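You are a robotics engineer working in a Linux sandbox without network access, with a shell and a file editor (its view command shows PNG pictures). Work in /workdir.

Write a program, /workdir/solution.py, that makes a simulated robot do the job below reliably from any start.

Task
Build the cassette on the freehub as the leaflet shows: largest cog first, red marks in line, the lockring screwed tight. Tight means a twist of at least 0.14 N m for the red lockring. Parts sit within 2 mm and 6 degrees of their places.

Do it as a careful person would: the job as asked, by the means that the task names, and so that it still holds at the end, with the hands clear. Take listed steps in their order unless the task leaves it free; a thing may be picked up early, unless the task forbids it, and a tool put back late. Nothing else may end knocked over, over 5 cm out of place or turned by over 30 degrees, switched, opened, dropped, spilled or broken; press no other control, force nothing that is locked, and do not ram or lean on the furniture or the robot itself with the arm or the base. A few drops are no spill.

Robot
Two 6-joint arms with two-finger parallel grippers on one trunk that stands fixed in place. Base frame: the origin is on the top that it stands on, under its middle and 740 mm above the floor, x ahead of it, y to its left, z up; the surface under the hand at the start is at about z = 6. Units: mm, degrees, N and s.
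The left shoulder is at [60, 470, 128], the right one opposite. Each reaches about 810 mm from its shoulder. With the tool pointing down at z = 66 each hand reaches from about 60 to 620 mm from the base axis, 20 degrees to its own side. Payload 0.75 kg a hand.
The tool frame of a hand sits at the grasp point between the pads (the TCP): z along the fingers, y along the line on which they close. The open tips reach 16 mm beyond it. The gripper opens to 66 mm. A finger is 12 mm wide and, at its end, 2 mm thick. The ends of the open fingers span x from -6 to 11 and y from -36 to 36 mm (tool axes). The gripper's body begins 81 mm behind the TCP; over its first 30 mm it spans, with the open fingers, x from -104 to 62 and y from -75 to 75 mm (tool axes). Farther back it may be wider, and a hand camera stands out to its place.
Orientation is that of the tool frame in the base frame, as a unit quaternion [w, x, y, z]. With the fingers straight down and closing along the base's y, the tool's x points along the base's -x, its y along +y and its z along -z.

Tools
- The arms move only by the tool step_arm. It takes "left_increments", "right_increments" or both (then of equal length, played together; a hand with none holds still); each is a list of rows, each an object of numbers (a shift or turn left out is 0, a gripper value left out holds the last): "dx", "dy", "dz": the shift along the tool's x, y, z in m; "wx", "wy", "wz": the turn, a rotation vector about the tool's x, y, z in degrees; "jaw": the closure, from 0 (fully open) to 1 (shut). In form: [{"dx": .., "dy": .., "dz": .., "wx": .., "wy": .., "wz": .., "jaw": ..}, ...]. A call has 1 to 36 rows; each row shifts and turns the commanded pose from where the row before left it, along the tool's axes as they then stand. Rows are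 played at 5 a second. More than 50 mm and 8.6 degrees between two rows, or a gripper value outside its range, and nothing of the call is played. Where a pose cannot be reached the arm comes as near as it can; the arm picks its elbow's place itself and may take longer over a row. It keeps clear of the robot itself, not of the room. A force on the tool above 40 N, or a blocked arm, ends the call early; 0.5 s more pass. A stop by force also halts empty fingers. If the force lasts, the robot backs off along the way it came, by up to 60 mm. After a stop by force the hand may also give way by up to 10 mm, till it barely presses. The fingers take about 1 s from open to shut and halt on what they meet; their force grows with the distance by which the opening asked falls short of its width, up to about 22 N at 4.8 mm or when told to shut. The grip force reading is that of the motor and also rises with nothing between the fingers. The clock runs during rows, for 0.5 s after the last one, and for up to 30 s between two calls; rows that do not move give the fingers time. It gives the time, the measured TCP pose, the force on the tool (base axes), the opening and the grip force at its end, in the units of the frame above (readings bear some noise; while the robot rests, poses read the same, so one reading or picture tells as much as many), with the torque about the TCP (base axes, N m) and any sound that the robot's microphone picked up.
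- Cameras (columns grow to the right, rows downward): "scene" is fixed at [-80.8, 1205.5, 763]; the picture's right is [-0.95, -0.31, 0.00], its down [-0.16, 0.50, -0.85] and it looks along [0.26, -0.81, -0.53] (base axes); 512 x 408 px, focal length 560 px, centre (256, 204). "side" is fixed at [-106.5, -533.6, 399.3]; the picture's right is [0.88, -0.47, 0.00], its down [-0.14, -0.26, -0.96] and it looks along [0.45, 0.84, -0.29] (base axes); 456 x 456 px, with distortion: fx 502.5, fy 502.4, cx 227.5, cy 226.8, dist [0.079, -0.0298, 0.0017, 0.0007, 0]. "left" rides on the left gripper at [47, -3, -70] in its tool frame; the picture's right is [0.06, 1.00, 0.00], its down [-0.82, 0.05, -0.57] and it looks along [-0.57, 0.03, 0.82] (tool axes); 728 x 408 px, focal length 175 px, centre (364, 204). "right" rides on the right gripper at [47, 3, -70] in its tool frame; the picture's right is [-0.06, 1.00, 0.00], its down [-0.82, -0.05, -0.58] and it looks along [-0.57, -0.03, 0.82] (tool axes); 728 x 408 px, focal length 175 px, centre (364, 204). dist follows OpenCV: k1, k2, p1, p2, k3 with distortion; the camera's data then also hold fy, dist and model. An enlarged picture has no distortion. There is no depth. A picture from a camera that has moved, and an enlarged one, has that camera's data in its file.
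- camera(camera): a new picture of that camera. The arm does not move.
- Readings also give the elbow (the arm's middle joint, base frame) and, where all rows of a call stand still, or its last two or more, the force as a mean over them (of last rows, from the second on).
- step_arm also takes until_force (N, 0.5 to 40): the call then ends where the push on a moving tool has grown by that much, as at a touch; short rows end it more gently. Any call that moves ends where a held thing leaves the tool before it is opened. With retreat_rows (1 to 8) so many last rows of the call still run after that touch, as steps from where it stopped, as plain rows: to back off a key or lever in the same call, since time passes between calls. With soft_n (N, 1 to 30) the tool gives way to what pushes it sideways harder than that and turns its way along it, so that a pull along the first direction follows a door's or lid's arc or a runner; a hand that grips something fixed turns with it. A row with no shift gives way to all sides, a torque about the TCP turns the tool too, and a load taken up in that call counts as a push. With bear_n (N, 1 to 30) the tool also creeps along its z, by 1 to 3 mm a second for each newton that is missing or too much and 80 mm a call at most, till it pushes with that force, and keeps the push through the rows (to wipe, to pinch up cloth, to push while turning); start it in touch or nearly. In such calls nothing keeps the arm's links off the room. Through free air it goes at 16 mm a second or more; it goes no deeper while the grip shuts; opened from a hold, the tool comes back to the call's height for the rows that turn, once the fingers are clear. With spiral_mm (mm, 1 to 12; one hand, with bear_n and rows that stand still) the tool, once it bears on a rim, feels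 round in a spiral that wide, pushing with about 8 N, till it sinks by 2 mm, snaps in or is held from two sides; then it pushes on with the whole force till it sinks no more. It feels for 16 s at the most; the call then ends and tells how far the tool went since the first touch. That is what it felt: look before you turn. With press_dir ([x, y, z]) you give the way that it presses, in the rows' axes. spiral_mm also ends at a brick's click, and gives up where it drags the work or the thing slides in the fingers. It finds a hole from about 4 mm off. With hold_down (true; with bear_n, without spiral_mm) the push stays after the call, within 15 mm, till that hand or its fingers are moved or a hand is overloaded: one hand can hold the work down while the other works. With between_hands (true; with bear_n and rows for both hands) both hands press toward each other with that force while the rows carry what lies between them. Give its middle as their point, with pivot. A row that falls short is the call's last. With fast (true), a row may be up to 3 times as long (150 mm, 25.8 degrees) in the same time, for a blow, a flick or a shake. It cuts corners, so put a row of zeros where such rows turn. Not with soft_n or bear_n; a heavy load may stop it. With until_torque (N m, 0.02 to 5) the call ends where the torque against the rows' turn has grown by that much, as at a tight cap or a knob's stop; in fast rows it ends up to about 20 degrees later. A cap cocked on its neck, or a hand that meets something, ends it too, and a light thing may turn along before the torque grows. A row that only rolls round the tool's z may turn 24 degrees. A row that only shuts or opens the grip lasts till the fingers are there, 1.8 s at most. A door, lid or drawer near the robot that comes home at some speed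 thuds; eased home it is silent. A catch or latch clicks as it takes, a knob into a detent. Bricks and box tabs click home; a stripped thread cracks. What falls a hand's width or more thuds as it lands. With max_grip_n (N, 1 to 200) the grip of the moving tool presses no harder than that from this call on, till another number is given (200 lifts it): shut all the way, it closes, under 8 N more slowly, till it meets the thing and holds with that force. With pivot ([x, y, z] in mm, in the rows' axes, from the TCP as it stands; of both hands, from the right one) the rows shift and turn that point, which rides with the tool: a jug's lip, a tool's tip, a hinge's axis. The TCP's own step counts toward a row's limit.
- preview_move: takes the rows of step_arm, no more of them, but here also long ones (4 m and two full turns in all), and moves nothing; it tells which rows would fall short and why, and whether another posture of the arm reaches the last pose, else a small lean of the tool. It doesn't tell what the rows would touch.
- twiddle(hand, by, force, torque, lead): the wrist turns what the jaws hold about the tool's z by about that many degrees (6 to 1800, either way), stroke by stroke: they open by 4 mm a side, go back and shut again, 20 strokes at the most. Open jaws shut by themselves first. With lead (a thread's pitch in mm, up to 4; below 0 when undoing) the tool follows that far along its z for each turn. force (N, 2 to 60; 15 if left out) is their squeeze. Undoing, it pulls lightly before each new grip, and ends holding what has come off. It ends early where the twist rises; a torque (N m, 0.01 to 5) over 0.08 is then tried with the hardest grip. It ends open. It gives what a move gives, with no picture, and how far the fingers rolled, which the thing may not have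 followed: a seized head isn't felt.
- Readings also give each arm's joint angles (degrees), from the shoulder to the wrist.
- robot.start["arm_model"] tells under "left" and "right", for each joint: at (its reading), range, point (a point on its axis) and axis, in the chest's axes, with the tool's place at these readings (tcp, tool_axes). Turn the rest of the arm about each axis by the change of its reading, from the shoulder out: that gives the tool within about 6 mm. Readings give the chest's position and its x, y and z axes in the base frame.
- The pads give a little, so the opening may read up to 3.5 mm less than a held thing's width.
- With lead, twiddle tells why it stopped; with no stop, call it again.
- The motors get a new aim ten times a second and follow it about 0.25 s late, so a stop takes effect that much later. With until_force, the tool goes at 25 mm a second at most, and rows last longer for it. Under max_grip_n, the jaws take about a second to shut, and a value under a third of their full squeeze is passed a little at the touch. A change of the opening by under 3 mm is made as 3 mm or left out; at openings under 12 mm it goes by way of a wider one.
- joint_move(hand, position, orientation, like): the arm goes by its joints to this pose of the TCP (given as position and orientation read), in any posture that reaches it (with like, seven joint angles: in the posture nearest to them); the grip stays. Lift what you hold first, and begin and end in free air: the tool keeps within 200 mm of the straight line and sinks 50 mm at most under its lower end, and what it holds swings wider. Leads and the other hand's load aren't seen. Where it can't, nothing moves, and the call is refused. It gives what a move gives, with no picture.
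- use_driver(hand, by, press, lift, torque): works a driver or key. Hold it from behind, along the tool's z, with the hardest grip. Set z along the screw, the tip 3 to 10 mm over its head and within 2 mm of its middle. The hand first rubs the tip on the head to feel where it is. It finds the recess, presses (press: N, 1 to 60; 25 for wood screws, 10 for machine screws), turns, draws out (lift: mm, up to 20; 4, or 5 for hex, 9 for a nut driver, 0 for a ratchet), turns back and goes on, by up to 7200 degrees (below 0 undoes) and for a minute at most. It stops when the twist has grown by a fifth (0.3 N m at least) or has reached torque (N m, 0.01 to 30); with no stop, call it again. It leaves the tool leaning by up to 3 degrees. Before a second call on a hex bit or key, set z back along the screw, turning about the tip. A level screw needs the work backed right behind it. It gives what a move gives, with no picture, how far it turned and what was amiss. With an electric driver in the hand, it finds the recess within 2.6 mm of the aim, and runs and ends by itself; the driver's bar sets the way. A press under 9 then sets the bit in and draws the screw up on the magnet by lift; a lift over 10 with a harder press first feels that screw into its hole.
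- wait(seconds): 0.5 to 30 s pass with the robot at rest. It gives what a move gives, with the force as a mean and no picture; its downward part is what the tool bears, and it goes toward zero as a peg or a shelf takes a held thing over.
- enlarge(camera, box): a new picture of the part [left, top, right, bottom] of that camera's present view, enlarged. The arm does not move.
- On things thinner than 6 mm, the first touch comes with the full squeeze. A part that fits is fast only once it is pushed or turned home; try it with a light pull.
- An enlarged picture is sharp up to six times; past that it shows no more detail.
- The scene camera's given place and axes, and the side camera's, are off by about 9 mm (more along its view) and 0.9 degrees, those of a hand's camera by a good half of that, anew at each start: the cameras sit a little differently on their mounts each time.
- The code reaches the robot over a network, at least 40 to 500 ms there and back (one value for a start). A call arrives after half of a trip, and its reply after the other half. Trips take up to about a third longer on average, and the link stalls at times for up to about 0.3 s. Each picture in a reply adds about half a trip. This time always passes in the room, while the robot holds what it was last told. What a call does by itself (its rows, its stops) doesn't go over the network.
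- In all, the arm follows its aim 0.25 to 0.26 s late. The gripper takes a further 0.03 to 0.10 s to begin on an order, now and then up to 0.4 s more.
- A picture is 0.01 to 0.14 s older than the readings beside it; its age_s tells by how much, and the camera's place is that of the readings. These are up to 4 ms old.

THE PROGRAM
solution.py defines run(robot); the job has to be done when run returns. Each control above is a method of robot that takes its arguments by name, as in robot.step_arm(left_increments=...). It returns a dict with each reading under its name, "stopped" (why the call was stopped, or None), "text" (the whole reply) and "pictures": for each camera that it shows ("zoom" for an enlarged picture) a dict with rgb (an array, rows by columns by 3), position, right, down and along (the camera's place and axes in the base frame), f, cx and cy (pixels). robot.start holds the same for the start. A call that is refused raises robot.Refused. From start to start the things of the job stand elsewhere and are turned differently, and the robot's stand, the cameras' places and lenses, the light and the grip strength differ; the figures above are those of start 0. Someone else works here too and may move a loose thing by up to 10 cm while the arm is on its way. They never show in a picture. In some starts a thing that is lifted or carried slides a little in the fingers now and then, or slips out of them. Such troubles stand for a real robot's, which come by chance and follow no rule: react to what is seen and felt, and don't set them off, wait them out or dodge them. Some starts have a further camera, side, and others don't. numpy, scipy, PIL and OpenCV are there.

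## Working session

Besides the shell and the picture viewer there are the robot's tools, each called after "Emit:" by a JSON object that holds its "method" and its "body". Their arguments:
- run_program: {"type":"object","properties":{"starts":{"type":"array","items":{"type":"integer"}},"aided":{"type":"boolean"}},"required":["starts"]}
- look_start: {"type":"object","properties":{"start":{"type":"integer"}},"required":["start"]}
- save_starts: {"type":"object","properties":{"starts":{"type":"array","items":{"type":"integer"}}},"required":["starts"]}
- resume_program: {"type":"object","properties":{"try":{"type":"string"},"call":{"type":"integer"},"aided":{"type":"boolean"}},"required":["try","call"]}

Start 0 reads:
time: 0.0
left_position: [326.2, 261.7, 241.2]
left_orientation: [-0.006, 0.001, 1.0, 0.003]
left_wrist_force: [0.4, -0.4, 0.6]
left_wrist_torque: [0.0, -0.02, -0.04]
left_finger_gap: 66.0
left_finger_force: 0.1
left_joint angles: [38.0, -3.5, 0.0, 91.6, 0.2, 92.7, 37.8]
left_elbow: [91.9, 445.0, 431.1]
right_position: [349.2, -54.1, 239.2]
right_orientation: [-0.004, -0.002, 1.0, -0.006]
right_wrist_force: [0.7, 1.7, 0.6]
right_wrist_torque: [-0.01, 0.01, 0.0]
right_finger_gap: 66.0
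right_finger_force: 0.0
right_joint angles: [55.2, 37.6, 0.0, 31.0, 0.0, 112.3, 54.9]
right_elbow: [191.9, -280.9, 329.1]
chest position: [0.1, 0.0, 128.0]
chest axes: [[1.0, 0.0004, 0.0], [-0.0004, 1.0, 0.0], [0.0, 0.0, 1.0]]
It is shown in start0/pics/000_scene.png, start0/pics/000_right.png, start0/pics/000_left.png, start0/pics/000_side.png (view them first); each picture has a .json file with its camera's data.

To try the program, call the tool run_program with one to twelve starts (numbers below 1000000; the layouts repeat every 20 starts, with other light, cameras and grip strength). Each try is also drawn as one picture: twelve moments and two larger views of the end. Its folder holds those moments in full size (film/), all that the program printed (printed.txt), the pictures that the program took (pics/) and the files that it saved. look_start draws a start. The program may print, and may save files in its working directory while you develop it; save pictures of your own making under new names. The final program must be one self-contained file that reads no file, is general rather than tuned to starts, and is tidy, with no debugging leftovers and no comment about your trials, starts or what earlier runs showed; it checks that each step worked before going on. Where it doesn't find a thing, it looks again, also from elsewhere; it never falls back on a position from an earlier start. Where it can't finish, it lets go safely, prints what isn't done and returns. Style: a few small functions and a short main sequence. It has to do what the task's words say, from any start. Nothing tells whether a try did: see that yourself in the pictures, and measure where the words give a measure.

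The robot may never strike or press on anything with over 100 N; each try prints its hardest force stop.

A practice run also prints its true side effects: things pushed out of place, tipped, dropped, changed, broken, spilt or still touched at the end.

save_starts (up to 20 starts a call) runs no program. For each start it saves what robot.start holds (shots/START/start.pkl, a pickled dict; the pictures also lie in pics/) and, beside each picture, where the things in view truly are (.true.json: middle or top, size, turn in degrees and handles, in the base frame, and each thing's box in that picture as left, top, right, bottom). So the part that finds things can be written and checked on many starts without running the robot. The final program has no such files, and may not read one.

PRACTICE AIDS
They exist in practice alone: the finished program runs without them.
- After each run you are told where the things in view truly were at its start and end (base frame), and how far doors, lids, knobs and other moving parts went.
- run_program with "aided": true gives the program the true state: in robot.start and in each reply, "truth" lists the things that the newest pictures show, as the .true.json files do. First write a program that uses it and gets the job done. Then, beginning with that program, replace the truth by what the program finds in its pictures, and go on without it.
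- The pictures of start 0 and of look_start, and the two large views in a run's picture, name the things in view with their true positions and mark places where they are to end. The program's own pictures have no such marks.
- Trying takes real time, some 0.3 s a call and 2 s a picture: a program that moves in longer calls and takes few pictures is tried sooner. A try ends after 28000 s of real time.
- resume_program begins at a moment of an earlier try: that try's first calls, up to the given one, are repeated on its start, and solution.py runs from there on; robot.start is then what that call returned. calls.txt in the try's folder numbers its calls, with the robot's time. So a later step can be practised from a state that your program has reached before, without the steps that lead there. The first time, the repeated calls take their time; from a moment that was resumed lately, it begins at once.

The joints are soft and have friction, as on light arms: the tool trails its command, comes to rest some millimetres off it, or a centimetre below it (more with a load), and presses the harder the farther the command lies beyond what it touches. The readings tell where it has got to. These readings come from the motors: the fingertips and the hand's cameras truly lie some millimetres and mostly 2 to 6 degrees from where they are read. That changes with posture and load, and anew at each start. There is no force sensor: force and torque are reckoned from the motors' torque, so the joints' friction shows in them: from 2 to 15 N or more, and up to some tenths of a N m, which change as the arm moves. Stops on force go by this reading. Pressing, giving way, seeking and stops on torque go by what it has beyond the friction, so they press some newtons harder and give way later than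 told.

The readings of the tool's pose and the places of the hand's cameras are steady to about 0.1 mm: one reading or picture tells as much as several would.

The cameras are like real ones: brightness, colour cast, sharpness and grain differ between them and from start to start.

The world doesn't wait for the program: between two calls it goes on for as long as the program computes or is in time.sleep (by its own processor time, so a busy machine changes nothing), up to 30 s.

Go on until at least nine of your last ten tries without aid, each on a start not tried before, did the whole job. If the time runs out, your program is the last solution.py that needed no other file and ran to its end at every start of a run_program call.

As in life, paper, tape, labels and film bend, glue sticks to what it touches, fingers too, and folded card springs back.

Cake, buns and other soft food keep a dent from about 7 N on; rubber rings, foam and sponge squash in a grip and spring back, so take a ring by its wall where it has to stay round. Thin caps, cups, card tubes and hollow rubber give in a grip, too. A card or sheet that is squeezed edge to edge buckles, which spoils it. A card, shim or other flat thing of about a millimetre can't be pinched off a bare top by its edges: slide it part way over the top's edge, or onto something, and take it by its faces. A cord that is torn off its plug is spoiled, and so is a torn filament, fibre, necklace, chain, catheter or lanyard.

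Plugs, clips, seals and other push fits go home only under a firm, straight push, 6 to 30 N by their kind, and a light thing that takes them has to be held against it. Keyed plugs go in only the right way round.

```bash
cd /workdir; ls -laR . | head -50; nproc; free -g; python3 -c "import cv2, numpy, scipy; print(cv2.__version__, numpy.__version__, scipy.__version__)"; for f in start0/pics/*.json; do echo $f; cat $f; echo; done
```

```text
.:
total 16
drwxr-xr-x  4 agent agent 4096 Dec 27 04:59 .
drwxr-xr-x 22 root  root  4096 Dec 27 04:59 ..
drwxr-xr-x  2 agent agent 4096 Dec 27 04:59 pics
drwxr-xr-x  3 agent agent 4096 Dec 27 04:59 start0

./pics:
total 8
drwxr-xr-x 2 agent agent 4096 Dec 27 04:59 .
drwxr-xr-x 4 agent agent 4096 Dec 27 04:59 ..

./start0:
total 12
drwxr-xr-x 3 agent agent 4096 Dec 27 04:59 .
drwxr-xr-x 4 agent agent 4096 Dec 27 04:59 ..
drwxr-xr-x 2 agent agent 4096 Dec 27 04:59 pics

./start0/pics:
total 1676
drwxr-xr-x 2 agent agent   4096 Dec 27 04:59 .
drwxr-xr-x 3 agent agent   4096 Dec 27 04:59 ..
-rw-r--r-- 1 agent agent    195 Jan  1  1970 000_left.json
-rw-r--r-- 1 agent agent 503704 Jan  1  1970 000_left.png
-rw-r--r-- 1 agent agent    195 Jan  1  1970 000_right.json
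-rw-r--r-- 1 agent agent 495086 Jan  1  1970 000_right.png
-rw-r--r-- 1 agent agent    197 Jan  1  1970 000_scene.json
-rw-r--r-- 1 agent agent 345989 Jan  1  1970 000_scene.png
-rw-r--r-- 1 agent agent    273 Jan  1  1970 000_side.json
-rw-r--r-- 1 agent agent 340903 Jan  1  1970 000_side.png
2
               total        used        free      shared  buff/cache   available
Mem:               3           0           3           0           0           3
Swap:              0           0           0
4.12.0 2.3.5 1.16.1
start0/pics/000_left.json
{"position": [280.7, 258.5, 311.0], "right": [-0.0576, 0.9983, 0.0074], "down": [0.8245, 0.0433, 0.5641], "along": [0.5629, 0.0385, -0.8256], "f": 175.3, "cx": 364.0, "cy": 204.0, "age_s": 0.015}
start0/pics/000_right.json
{"position": [302.7, -50.8, 308.8], "right": [0.056, 0.9984, -0.0134], "down": [0.8224, -0.0385, 0.5676], "along": [0.5662, -0.0428, -0.8232], "f": 175.3, "cx": 364.0, "cy": 204.0, "age_s": 0.02}
start0/pics/000_scene.json
{"position": [-80.8, 1205.5, 763.0], "right": [-0.9502, -0.3118, 0.0], "down": [-0.1648, 0.5023, -0.8489], "along": [0.2646, -0.8066, -0.5286], "f": 560.5, "cx": 256.0, "cy": 204.0, "age_s": 0.029}
start0/pics/000_side.json
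{"position": [-106.5, -533.6, 399.3], "right": [0.8807, -0.4737, 0.0], "down": [-0.1383, -0.2571, -0.9564], "along": [0.4531, 0.8423, -0.292], "f": 502.5, "cx": 227.5, "cy": 226.8, "fy": 502.4, "dist": [0.079, -0.0298, 0.0017, 0.0007, 0], "model": "radial", "age_s": 0.027}
```

View /workdir/start0/pics/000_scene.png

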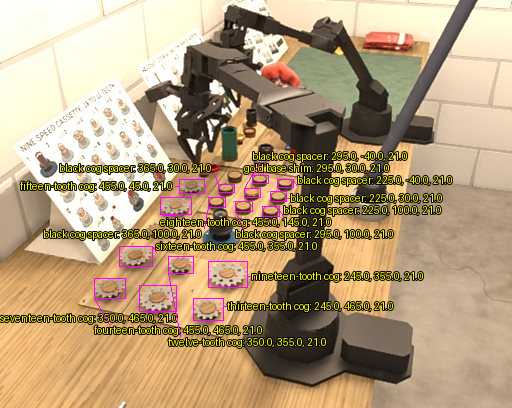

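View /workdir/start0/pics/000_right.png

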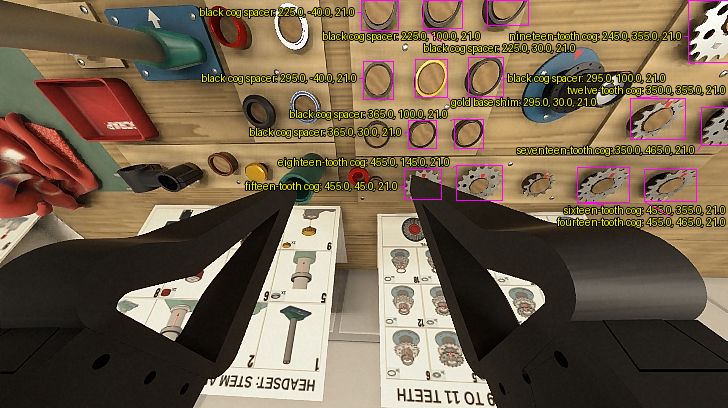

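View /workdir/start0/pics/000_left.png

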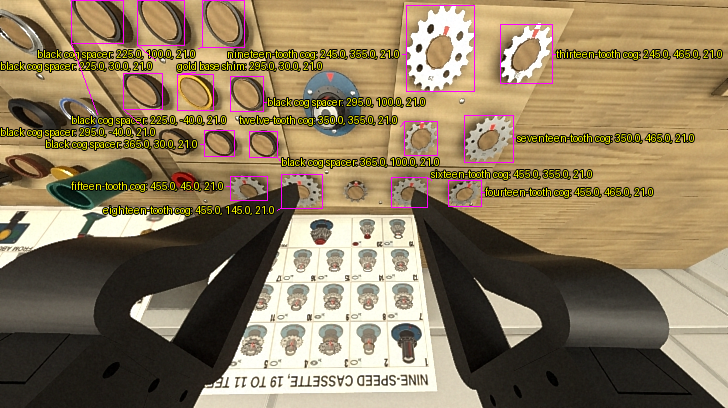

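View /workdir/start0/pics/000_side.png

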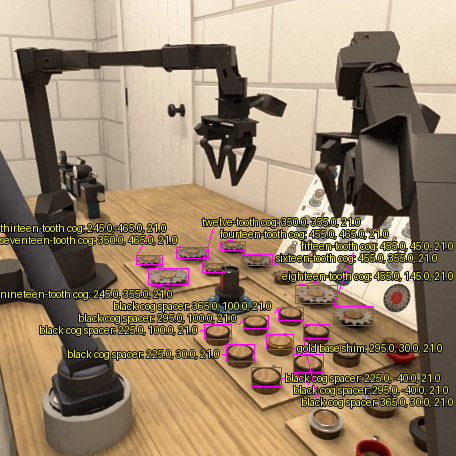

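Emit:
{"method": "save_starts", "body": {"starts": [0,1,2,3,4,5,6,7,8,9,10,11,12,13,14,15,16,17,18,19]}}

```text
shots/0: start.pkl, pics/000_scene.true.json, pics/000_right.true.json, pics/000_left.true.json, pics/000_side.true.json
shots/1: start.pkl, pics/000_scene.true.json, pics/000_right.true.json, pics/000_left.true.json, pics/000_side.true.json
shots/2: start.pkl, pics/000_scene.true.json, pics/000_right.true.json, pics/000_left.true.json, pics/000_side.true.json
shots/3: start.pkl, pics/000_scene.true.json, pics/000_right.true.json, pics/000_left.true.json, pics/000_side.true.json
shots/4: start.pkl, pics/000_scene.true.json, pics/000_right.true.json, pics/000_left.true.json, pics/000_side.true.json
shots/5: start.pkl, pics/000_scene.true.json, pics/000_right.true.json, pics/000_left.true.json, pics/000_side.true.json
shots/6: start.pkl, pics/000_scene.true.json, pics/000_right.true.json, pics/000_left.true.json, pics/000_side.true.json
shots/7: start.pkl, pics/000_scene.true.json, pics/000_right.true.json, pics/000_left.true.json, pics/000_side.true.json
shots/8: start.pkl, pics/000_scene.true.json, pics/000_right.true.json, pics/000_left.true.json, pics/000_side.true.json
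shots/9: start.pkl, pics/000_scene.true.json, pics/000_right.true.json, pics/000_left.true.json, pics/000_side.true.json
shots/10: start.pkl, pics/000_scene.true.json, pics/000_right.true.json, pics/000_left.true.json, pics/000_side.true.json
shots/11: start.pkl, pics/000_scene.true.json, pics/000_right.true.json, pics/000_left.true.json, pics/000_side.true.json
shots/12: start.pkl, pics/000_scene.true.json, pics/000_right.true.json, pics/000_left.true.json, pics/000_side.true.json
shots/13: start.pkl, pics/000_scene.true.json, pics/000_right.true.json, pics/000_left.true.json, pics/000_side.true.json
shots/14: start.pkl, pics/000_scene.true.json, pics/000_right.true.json, pics/000_left.true.json, pics/000_side.true.json
shots/15: start.pkl, pics/000_scene.true.json, pics/000_right.true.json, pics/000_left.true.json, pics/000_side.true.json
shots/16: start.pkl, pics/000_scene.true.json, pics/000_right.true.json, pics/000_left.true.json, pics/000_side.true.json
shots/17: start.pkl, pics/000_scene.true.json, pics/000_right.true.json, pics/000_left.true.json, pics/000_side.true.json
shots/18: start.pkl, pics/000_scene.true.json, pics/000_right.true.json, pics/000_left.true.json, pics/000_side.true.json
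shots/19: start.pkl, pics/000_scene.true.json, pics/000_right.true.json, pics/000_left.true.json, pics/000_side.true.json
```

```bash
cd /workdir; ls shots/0 shots/0/pics; python3 - <<'E'
import pickle, json
s=pickle.load(open('shots/0/start.pkl','rb'))
for k,v in s.items():
    if k=='pictures':
        for c,p in v.items():
            print(c,{a:(b if a!='rgb' else b.shape) for a,b in p.items()})
    else: print(k,':',v)
for c in ['scene','left','right','side']:
    print(c)
    t=json.load(open(f'shots/0/pics/000_{c}.true.json'))
    if isinstance(t,list):
        for x in t: print(x)
    else:
        for k,v in t.items():
            if isinstance(v,list):
                for x in v: print(k,x)
            else: print(k,v)
E
```

```text
shots/0:
pics
start.pkl

shots/0/pics:
000_left.json
000_left.png
000_left.true.json
000_right.json
000_right.png
000_right.true.json
000_scene.json
000_scene.png
000_scene.true.json
000_side.json
000_side.png
000_side.true.json
stopped : None
text : time: 0.0
left_position: [326.2, 261.7, 241.2]
left_orientation: [-0.006, 0.001, 1.0, 0.003]
left_wrist_force: [0.4, -0.4, 0.6]
left_wrist_torque: [0.0, -0.02, -0.04]
left_finger_gap: 66.0
left_finger_force: 0.1
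left_joint angles: [38.0, -3.5, 0.0, 91.6, 0.2, 92.7, 37.8]
left_elbow: [91.9, 445.0, 431.1]
right_position: [349.2, -54.1, 239.2]
right_orientation: [-0.004, -0.002, 1.0, -0.006]
right_wrist_force: [0.7, 1.7, 0.6]
right_wrist_torque: [-0.01, 0.01, 0.0]
right_finger_gap: 66.0
right_finger_force: 0.0
right_joint angles: [55.2, 37.6, 0.0, 31.0, 0.0, 112.3, 54.9]
right_elbow: [191.9, -280.9, 329.1]
chest position: [0.1, 0.0, 128.0]
chest axes: [[1.0, 0.0004, 0.0], [-0.0004, 1.0, 0.0], [0.0, 0.0, 1.0]]
time : 0.0
left_position : [326.2, 261.7, 241.2]
left_orientation : [-0.006, 0.001, 1.0, 0.003]
left_wrist_force : [0.4, -0.4, 0.6]
left_wrist_torque : [0.0, -0.02, -0.04]
left_finger_gap : 66.0
left_finger_force : 0.1
left_joint angles : [38.0, -3.5, 0.0, 91.6, 0.2, 92.7, 37.8]
left_elbow : [91.9, 445.0, 431.1]
right_position : [349.2, -54.1, 239.2]
right_orientation : [-0.004, -0.002, 1.0, -0.006]
right_wrist_force : [0.7, 1.7, 0.6]
right_wrist_torque : [-0.01, 0.01, 0.0]
right_finger_gap : 66.0
right_finger_force : 0.0
right_joint angles : [55.2, 37.6, 0.0, 31.0, 0.0, 112.3, 54.9]
right_elbow : [191.9, -280.9, 329.1]
chest position : [0.1, 0.0, 128.0]
chest axes : [[1.0, 0.0004, 0.0], [-0.0004, 1.0, 0.0], [0.0, 0.0, 1.0]]
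scene {'position': array([ -80.8, 1205.5,  763. ]), 'right': array([-0.9502, -0.3118,  0.    ]), 'down': array([-0.1648,  0.5023, -0.8489]), 'along': array([ 0.2646, -0.8066, -0.5286]), 'f': 560.5, 'cx': 256.0, 'cy': 204.0, 'age_s': 0.029, 'rgb': (408, 512, 3)}
right {'position': array([302.7, -50.8, 308.8]), 'right': array([ 0.056 ,  0.9984, -0.0134]), 'down': array([ 0.8224, -0.0385,  0.5676]), 'along': array([ 0.5662, -0.0428, -0.8232]), 'f': 175.3, 'cx': 364.0, 'cy': 204.0, 'age_s': 0.02, 'rgb': (408, 728, 3)}
left {'position': array([280.7, 258.5, 311. ]), 'right': array([-0.0576,  0.9983,  0.0074]), 'down': array([0.8245, 0.0433, 0.5641]), 'along': array([ 0.5629,  0.0385, -0.8256]), 'f': 175.3, 'cx': 364.0, 'cy': 204.0, 'age_s': 0.015, 'rgb': (408, 728, 3)}
side {'position': array([-106.5, -533.6,  399.3]), 'right': array([ 0.8807, -0.4737,  0.    ]), 'down': array([-0.1383, -0.2571, -0.9564]), 'along': array([ 0.4531,  0.8423, -0.292 ]), 'f': 502.5, 'cx': 227.5, 'cy': 226.8, 'fy': 502.4, 'dist': array([ 0.079 , -0.0298,  0.0017,  0.0007,  0.    ]), 'model': 'radial', 'age_s': 0.027, 'rgb': (456, 456, 3)}
arm_model : {'left': {'at': [37.98, -3.48, 0.0, 91.58, 0.16, 92.74, 37.8], 'range': [[-175.0, 175.0], [-104.0, 70.0], [0.0, 0.0], [2.0, 178.0], [-175.0, 175.0], [-105.0, 126.0], [-175.0, 175.0]], 'point': [[60.0, 470.0, -48.0], [60.0, 470.0, 0.0], [60.0, 470.0, 0.0], [92.5, 444.6, 303.1], [250.1, 321.6, 309.7], [328.8, 260.1, 313.0], [327.4, 260.9, 208.3]], 'axis': [[0.0, 0.0, -1.0], [0.6154, 0.7882, 0.0], [0.0, 0.0, 0.0], [0.6154, 0.7882, 0.0], [-0.7878, 0.615, -0.0331], [0.6154, 0.7882, -0.0027], [0.0133, -0.007, 0.9999]], 'slides': [False, False, False, False, False, False, False], 'tcp': [326.3, 261.5, 113.3], 'tool_axes': [[-0.9999, 0.0023, 0.0125], [0.0024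, 1.0, 0.0069], [-0.0125, 0.007, -0.9999]]}, 'right': {'at': [55.17, 37.59, 0.0, 30.96, 0.04, 112.35, 54.92], 'range': [[-175.0, 175.0], [-104.0, 70.0], [0.0, 0.0], [2.0, 178.0], [-175.0, 175.0], [-105.0, 126.0], [-175.0, 175.0]], 'point': [[60.0, -470.0, -48.0], [60.0, -470.0, 0.0], [60.0, -470.0, 0.0], [191.5, -281.0, 201.4], [297.8, -128.3, 274.6], [351.0, -51.9, 311.1], [350.0, -53.2, 206.4]], 'axis': [[0.0, 0.0, 1.0], [-0.8208, 0.5712, 0.0], [0.0, 0.0, 0.0], [-0.8208, 0.5712, 0.0], [0.5316, 0.764, 0.3657], [-0.821, 0.571, 0.0007], [-0.0095, -0.0125, -0.9999]], 'slides': [False, False, False, False, False, False, False], 'tcp': [349.2, -54.4, 111.4], 'tool_axes': [[-1.0, -0.0038, 0.0088], [-0.0039, 0.9999, -0.0125], [-0.0087, -0.0125, -0.9999]]}}
scene
time_s 0.0
things {'name': 'gold base shim', 'centre': [295.0, 30.0, 21.0], 'size': [41.0, 42.0, 2.0], 'yaw': -90.0, 'tilt': 0, 'foot_top_z': [20.0, 22.0], 'box': [244, 188, 260, 197]}
things {'name': 'nineteen-tooth cog', 'centre': [245.0, 355.0, 21.0], 'size': [79.0, 80.0, 2.0], 'yaw': -98.0, 'tilt': 0, 'foot_top_z': [20.0, 22.0], 'box': [208, 261, 247, 287]}
things {'name': 'black cog spacer', 'centre': [225.0, 100.0, 21.0], 'size': [41.0, 42.0, 3.0], 'yaw': -90.0, 'tilt': 0, 'foot_top_z': [20.0, 23.0], 'box': [262, 206, 279, 216]}
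things {'name': 'eighteen-tooth cog', 'centre': [455.0, 145.0, 21.0], 'size': [75.0, 76.0, 2.0], 'yaw': -91.0, 'tilt': 0, 'foot_top_z': [20.0, 22.0], 'box': [160, 197, 191, 214]}
things {'name': 'black cog spacer', 'centre': [225.0, 30.0, 21.0], 'size': [41.0, 42.0, 3.0], 'yaw': -90.0, 'tilt': 0, 'foot_top_z': [20.0, 23.0], 'box': [270, 191, 286, 201]}
things {'name': 'seventeen-tooth cog', 'centre': [350.0, 465.0, 21.0], 'size': [71.0, 72.0, 2.0], 'yaw': -84.0, 'tilt': 0, 'foot_top_z': [20.0, 22.0], 'box': [139, 285, 176, 311]}
things {'name': 'black cog spacer', 'centre': [225.0, -40.0, 21.0], 'size': [41.0, 42.0, 3.0], 'yaw': -90.0, 'tilt': 0, 'foot_top_z': [20.0, 23.0], 'box': [277, 179, 293, 187]}
things {'name': 'sixteen-tooth cog', 'centre': [455.0, 355.0, 21.0], 'size': [67.0, 68.0, 2.0], 'yaw': -94.0, 'tilt': 0, 'foot_top_z': [20.0, 22.0], 'box': [119, 246, 152, 266]}
things {'name': 'black cog spacer', 'centre': [295.0, 100.0, 21.0], 'size': [41.0, 42.0, 3.0], 'yaw': -90.0, 'tilt': 0, 'foot_top_z': [20.0, 23.0], 'box': [235, 201, 252, 211]}
things {'name': 'fifteen-tooth cog', 'centre': [455.0, 45.0, 21.0], 'size': [63.0, 64.0, 2.0], 'yaw': -87.0, 'tilt': 0, 'foot_top_z': [20.0, 22.0], 'box': [179, 179, 204, 193]}
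things {'name': 'black cog spacer', 'centre': [295.0, -40.0, 21.0], 'size': [41.0, 42.0, 3.0], 'yaw': -90.0, 'tilt': 0, 'foot_top_z': [20.0, 23.0], 'box': [252, 175, 268, 183]}
things {'name': 'fourteen-tooth cog', 'centre': [455.0, 465.0, 21.0], 'size': [59.0, 60.0, 2.0], 'yaw': -97.0, 'tilt': 0, 'foot_top_z': [20.0, 22.0], 'box': [94, 278, 125, 298]}
things {'name': 'black cog spacer', 'centre': [365.0, 100.0, 21.0], 'size': [41.0, 42.0, 3.0], 'yaw': -90.0, 'tilt': 0, 'foot_top_z': [20.0, 23.0], 'box': [208, 197, 225, 207]}
things {'name': 'thirteen-tooth cog', 'centre': [245.0, 465.0, 21.0], 'size': [55.0, 56.0, 2.0], 'yaw': -90.0, 'tilt': 0, 'foot_top_z': [20.0, 22.0], 'box': [193, 298, 223, 320]}
things {'name': 'black cog spacer', 'centre': [365.0, 30.0, 21.0], 'size': [41.0, 42.0, 3.0], 'yaw': -90.0, 'tilt': 0, 'foot_top_z': [20.0, 23.0], 'box': [218, 184, 234, 192]}
things {'name': 'twelve-tooth cog', 'centre': [350.0, 355.0, 21.0], 'size': [51.0, 52.0, 2.0], 'yaw': -83.0, 'tilt': 0, 'foot_top_z': [20.0, 22.0], 'box': [168, 256, 193, 273]}
left
time_s 0.0
things {'name': 'gold base shim', 'centre': [295.0, 30.0, 21.0], 'size': [41.0, 42.0, 2.0], 'yaw': -90.0, 'tilt': 0, 'foot_top_z': [20.0, 22.0], 'box': [177, 74, 213, 110]}
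things {'name': 'nineteen-tooth cog', 'centre': [245.0, 355.0, 21.0], 'size': [79.0, 80.0, 2.0], 'yaw': -98.0, 'tilt': 0, 'foot_top_z': [20.0, 22.0], 'box': [406, 5, 474, 91]}
things {'name': 'black cog spacer', 'centre': [225.0, 100.0, 21.0], 'size': [41.0, 42.0, 3.0], 'yaw': -90.0, 'tilt': 0, 'foot_top_z': [20.0, 23.0], 'box': [202, 0, 244, 47]}
things {'name': 'eighteen-tooth cog', 'centre': [455.0, 145.0, 21.0], 'size': [75.0, 76.0, 2.0], 'yaw': -91.0, 'tilt': 0, 'foot_top_z': [20.0, 22.0], 'box': [281, 174, 322, 208]}
things {'name': 'black cog spacer', 'centre': [225.0, 30.0, 21.0], 'size': [41.0, 42.0, 3.0], 'yaw': -90.0, 'tilt': 0, 'foot_top_z': [20.0, 23.0], 'box': [137, 0, 184, 45]}
things {'name': 'seventeen-tooth cog', 'centre': [350.0, 465.0, 21.0], 'size': [71.0, 72.0, 2.0], 'yaw': -84.0, 'tilt': 0, 'foot_top_z': [20.0, 22.0], 'box': [464, 115, 513, 162]}
things {'name': 'black cog spacer', 'centre': [225.0, -40.0, 21.0], 'size': [41.0, 42.0, 3.0], 'yaw': -90.0, 'tilt': 0, 'foot_top_z': [20.0, 23.0], 'box': [71, 0, 123, 43]}
things {'name': 'sixteen-tooth cog', 'centre': [455.0, 355.0, 21.0], 'size': [67.0, 68.0, 2.0], 'yaw': -94.0, 'tilt': 0, 'foot_top_z': [20.0, 22.0], 'box': [391, 177, 427, 207]}
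things {'name': 'black cog spacer', 'centre': [295.0, 100.0, 21.0], 'size': [41.0, 42.0, 3.0], 'yaw': -90.0, 'tilt': 0, 'foot_top_z': [20.0, 23.0], 'box': [230, 76, 263, 111]}
things {'name': 'fifteen-tooth cog', 'centre': [455.0, 45.0, 21.0], 'size': [63.0, 64.0, 2.0], 'yaw': -87.0, 'tilt': 0, 'foot_top_z': [20.0, 22.0], 'box': [230, 176, 267, 200]}
things {'name': 'black cog spacer', 'centre': [295.0, -40.0, 21.0], 'size': [41.0, 42.0, 3.0], 'yaw': -90.0, 'tilt': 0, 'foot_top_z': [20.0, 23.0], 'box': [123, 73, 162, 109]}
things {'name': 'fourteen-tooth cog', 'centre': [455.0, 465.0, 21.0], 'size': [59.0, 60.0, 2.0], 'yaw': -97.0, 'tilt': 0, 'foot_top_z': [20.0, 22.0], 'box': [448, 180, 481, 206]}
things {'name': 'black cog spacer', 'centre': [365.0, 100.0, 21.0], 'size': [41.0, 42.0, 3.0], 'yaw': -90.0, 'tilt': 0, 'foot_top_z': [20.0, 23.0], 'box': [249, 131, 277, 157]}
things {'name': 'thirteen-tooth cog', 'centre': [245.0, 465.0, 21.0], 'size': [55.0, 56.0, 2.0], 'yaw': -90.0, 'tilt': 0, 'foot_top_z': [20.0, 22.0], 'box': [500, 24, 552, 83]}
things {'name': 'black cog spacer', 'centre': [365.0, 30.0, 21.0], 'size': [41.0, 42.0, 3.0], 'yaw': -90.0, 'tilt': 0, 'foot_top_z': [20.0, 23.0], 'box': [204, 130, 234, 156]}
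things {'name': 'twelve-tooth cog', 'centre': [350.0, 355.0, 21.0], 'size': [51.0, 52.0, 2.0], 'yaw': -83.0, 'tilt': 0, 'foot_top_z': [20.0, 22.0], 'box': [404, 121, 437, 155]}
right
time_s 0.0
things {'name': 'gold base shim', 'centre': [295.0, 30.0, 21.0], 'size': [41.0, 42.0, 2.0], 'yaw': -90.0, 'tilt': 0, 'foot_top_z': [20.0, 22.0], 'box': [415, 59, 447, 97]}
things {'name': 'nineteen-tooth cog', 'centre': [245.0, 355.0, 21.0], 'size': [79.0, 80.0, 2.0], 'yaw': -98.0, 'tilt': 0, 'foot_top_z': [20.0, 22.0], 'box': [688, 0, 728, 62]}
things {'name': 'black cog spacer', 'centre': [225.0, 100.0, 21.0], 'size': [41.0, 42.0, 3.0], 'yaw': -90.0, 'tilt': 0, 'foot_top_z': [20.0, 23.0], 'box': [487, 0, 528, 25]}
things {'name': 'eighteen-tooth cog', 'centre': [455.0, 145.0, 21.0], 'size': [75.0, 76.0, 2.0], 'yaw': -91.0, 'tilt': 0, 'foot_top_z': [20.0, 22.0], 'box': [456, 165, 502, 200]}
things {'name': 'black cog spacer', 'centre': [225.0, 30.0, 21.0], 'size': [41.0, 42.0, 3.0], 'yaw': -90.0, 'tilt': 0, 'foot_top_z': [20.0, 23.0], 'box': [423, 0, 462, 28]}
things {'name': 'seventeen-tooth cog', 'centre': [350.0, 465.0, 21.0], 'size': [71.0, 72.0, 2.0], 'yaw': -84.0, 'tilt': 0, 'foot_top_z': [20.0, 22.0], 'box': [701, 107, 728, 145]}
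things {'name': 'black cog spacer', 'centre': [225.0, -40.0, 21.0], 'size': [41.0, 42.0, 3.0], 'yaw': -90.0, 'tilt': 0, 'foot_top_z': [20.0, 23.0], 'box': [361, 0, 398, 30]}
things {'name': 'sixteen-tooth cog', 'centre': [455.0, 355.0, 21.0], 'size': [67.0, 68.0, 2.0], 'yaw': -94.0, 'tilt': 0, 'foot_top_z': [20.0, 22.0], 'box': [577, 167, 629, 202]}
things {'name': 'black cog spacer', 'centre': [295.0, 100.0, 21.0], 'size': [41.0, 42.0, 3.0], 'yaw': -90.0, 'tilt': 0, 'foot_top_z': [20.0, 23.0], 'box': [468, 57, 503, 96]}
things {'name': 'fifteen-tooth cog', 'centre': [455.0, 45.0, 21.0], 'size': [63.0, 64.0, 2.0], 'yaw': -87.0, 'tilt': 0, 'foot_top_z': [20.0, 22.0], 'box': [404, 169, 441, 199]}
things {'name': 'black cog spacer', 'centre': [295.0, -40.0, 21.0], 'size': [41.0, 42.0, 3.0], 'yaw': -90.0, 'tilt': 0, 'foot_top_z': [20.0, 23.0], 'box': [363, 61, 393, 99]}
things {'name': 'fourteen-tooth cog', 'centre': [455.0, 465.0, 21.0], 'size': [59.0, 60.0, 2.0], 'yaw': -97.0, 'tilt': 0, 'foot_top_z': [20.0, 22.0], 'box': [644, 169, 696, 201]}
things {'name': 'black cog spacer', 'centre': [365.0, 100.0, 21.0], 'size': [41.0, 42.0, 3.0], 'yaw': -90.0, 'tilt': 0, 'foot_top_z': [20.0, 23.0], 'box': [454, 119, 483, 148]}
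things {'name': 'thirteen-tooth cog', 'centre': [245.0, 465.0, 21.0], 'size': [55.0, 56.0, 2.0], 'yaw': -90.0, 'tilt': 0, 'foot_top_z': [20.0, 22.0]}
things {'name': 'black cog spacer', 'centre': [365.0, 30.0, 21.0], 'size': [41.0, 42.0, 3.0], 'yaw': -90.0, 'tilt': 0, 'foot_top_z': [20.0, 23.0], 'box': [408, 120, 436, 148]}
things {'name': 'twelve-tooth cog', 'centre': [350.0, 355.0, 21.0], 'size': [51.0, 52.0, 2.0], 'yaw': -83.0, 'tilt': 0, 'foot_top_z': [20.0, 22.0], 'box': [630, 98, 685, 139]}
side
time_s 0.0
things {'name': 'gold base shim', 'centre': [295.0, 30.0, 21.0], 'size': [41.0, 42.0, 2.0], 'yaw': -90.0, 'tilt': 0, 'foot_top_z': [20.0, 22.0], 'box': [266, 334, 293, 349]}
things {'name': 'nineteen-tooth cog', 'centre': [245.0, 355.0, 21.0], 'size': [79.0, 80.0, 2.0], 'yaw': -98.0, 'tilt': 0, 'foot_top_z': [20.0, 22.0], 'box': [148, 268, 188, 284]}
things {'name': 'black cog spacer', 'centre': [225.0, 100.0, 21.0], 'size': [41.0, 42.0, 3.0], 'yaw': -90.0, 'tilt': 0, 'foot_top_z': [20.0, 23.0], 'box': [204, 324, 231, 339]}
things {'name': 'eighteen-tooth cog', 'centre': [455.0, 145.0, 21.0], 'size': [75.0, 76.0, 2.0], 'yaw': -91.0, 'tilt': 0, 'foot_top_z': [20.0, 22.0], 'box': [295, 285, 337, 303]}
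things {'name': 'black cog spacer', 'centre': [225.0, 30.0, 21.0], 'size': [41.0, 42.0, 3.0], 'yaw': -90.0, 'tilt': 0, 'foot_top_z': [20.0, 23.0], 'box': [226, 344, 254, 361]}
things {'name': 'seventeen-tooth cog', 'centre': [350.0, 465.0, 21.0], 'size': [71.0, 72.0, 2.0], 'yaw': -84.0, 'tilt': 0, 'foot_top_z': [20.0, 22.0], 'box': [176, 247, 208, 258]}
things {'name': 'black cog spacer', 'centre': [225.0, -40.0, 21.0], 'size': [41.0, 42.0, 3.0], 'yaw': -90.0, 'tilt': 0, 'foot_top_z': [20.0, 23.0], 'box': [251, 367, 281, 386]}
things {'name': 'sixteen-tooth cog', 'centre': [455.0, 355.0, 21.0], 'size': [67.0, 68.0, 2.0], 'yaw': -94.0, 'tilt': 0, 'foot_top_z': [20.0, 22.0], 'box': [241, 254, 272, 265]}
things {'name': 'black cog spacer', 'centre': [295.0, 100.0, 21.0], 'size': [41.0, 42.0, 3.0], 'yaw': -90.0, 'tilt': 0, 'foot_top_z': [20.0, 23.0], 'box': [243, 315, 268, 328]}
things {'name': 'fifteen-tooth cog', 'centre': [455.0, 45.0, 21.0], 'size': [63.0, 64.0, 2.0], 'yaw': -87.0, 'tilt': 0, 'foot_top_z': [20.0, 22.0], 'box': [333, 306, 373, 325]}
things {'name': 'black cog spacer', 'centre': [295.0, -40.0, 21.0], 'size': [41.0, 42.0, 3.0], 'yaw': -90.0, 'tilt': 0, 'foot_top_z': [20.0, 23.0], 'box': [293, 354, 323, 372]}
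things {'name': 'fourteen-tooth cog', 'centre': [455.0, 465.0, 21.0], 'size': [59.0, 60.0, 2.0], 'yaw': -97.0, 'tilt': 0, 'foot_top_z': [20.0, 22.0], 'box': [220, 241, 245, 250]}
things {'name': 'black cog spacer', 'centre': [365.0, 100.0, 21.0], 'size': [41.0, 42.0, 3.0], 'yaw': -90.0, 'tilt': 0, 'foot_top_z': [20.0, 23.0], 'box': [278, 307, 303, 320]}
things {'name': 'thirteen-tooth cog', 'centre': [245.0, 465.0, 21.0], 'size': [55.0, 56.0, 2.0], 'yaw': -90.0, 'tilt': 0, 'foot_top_z': [20.0, 22.0], 'box': [136, 255, 162, 264]}
things {'name': 'black cog spacer', 'centre': [365.0, 30.0, 21.0], 'size': [41.0, 42.0, 3.0], 'yaw': -90.0, 'tilt': 0, 'foot_top_z': [20.0, 23.0], 'box': [303, 324, 329, 338]}
things {'name': 'twelve-tooth cog', 'centre': [350.0, 355.0, 21.0], 'size': [51.0, 52.0, 2.0], 'yaw': -83.0, 'tilt': 0, 'foot_top_z': [20.0, 22.0], 'box': [202, 263, 225, 272]}
```

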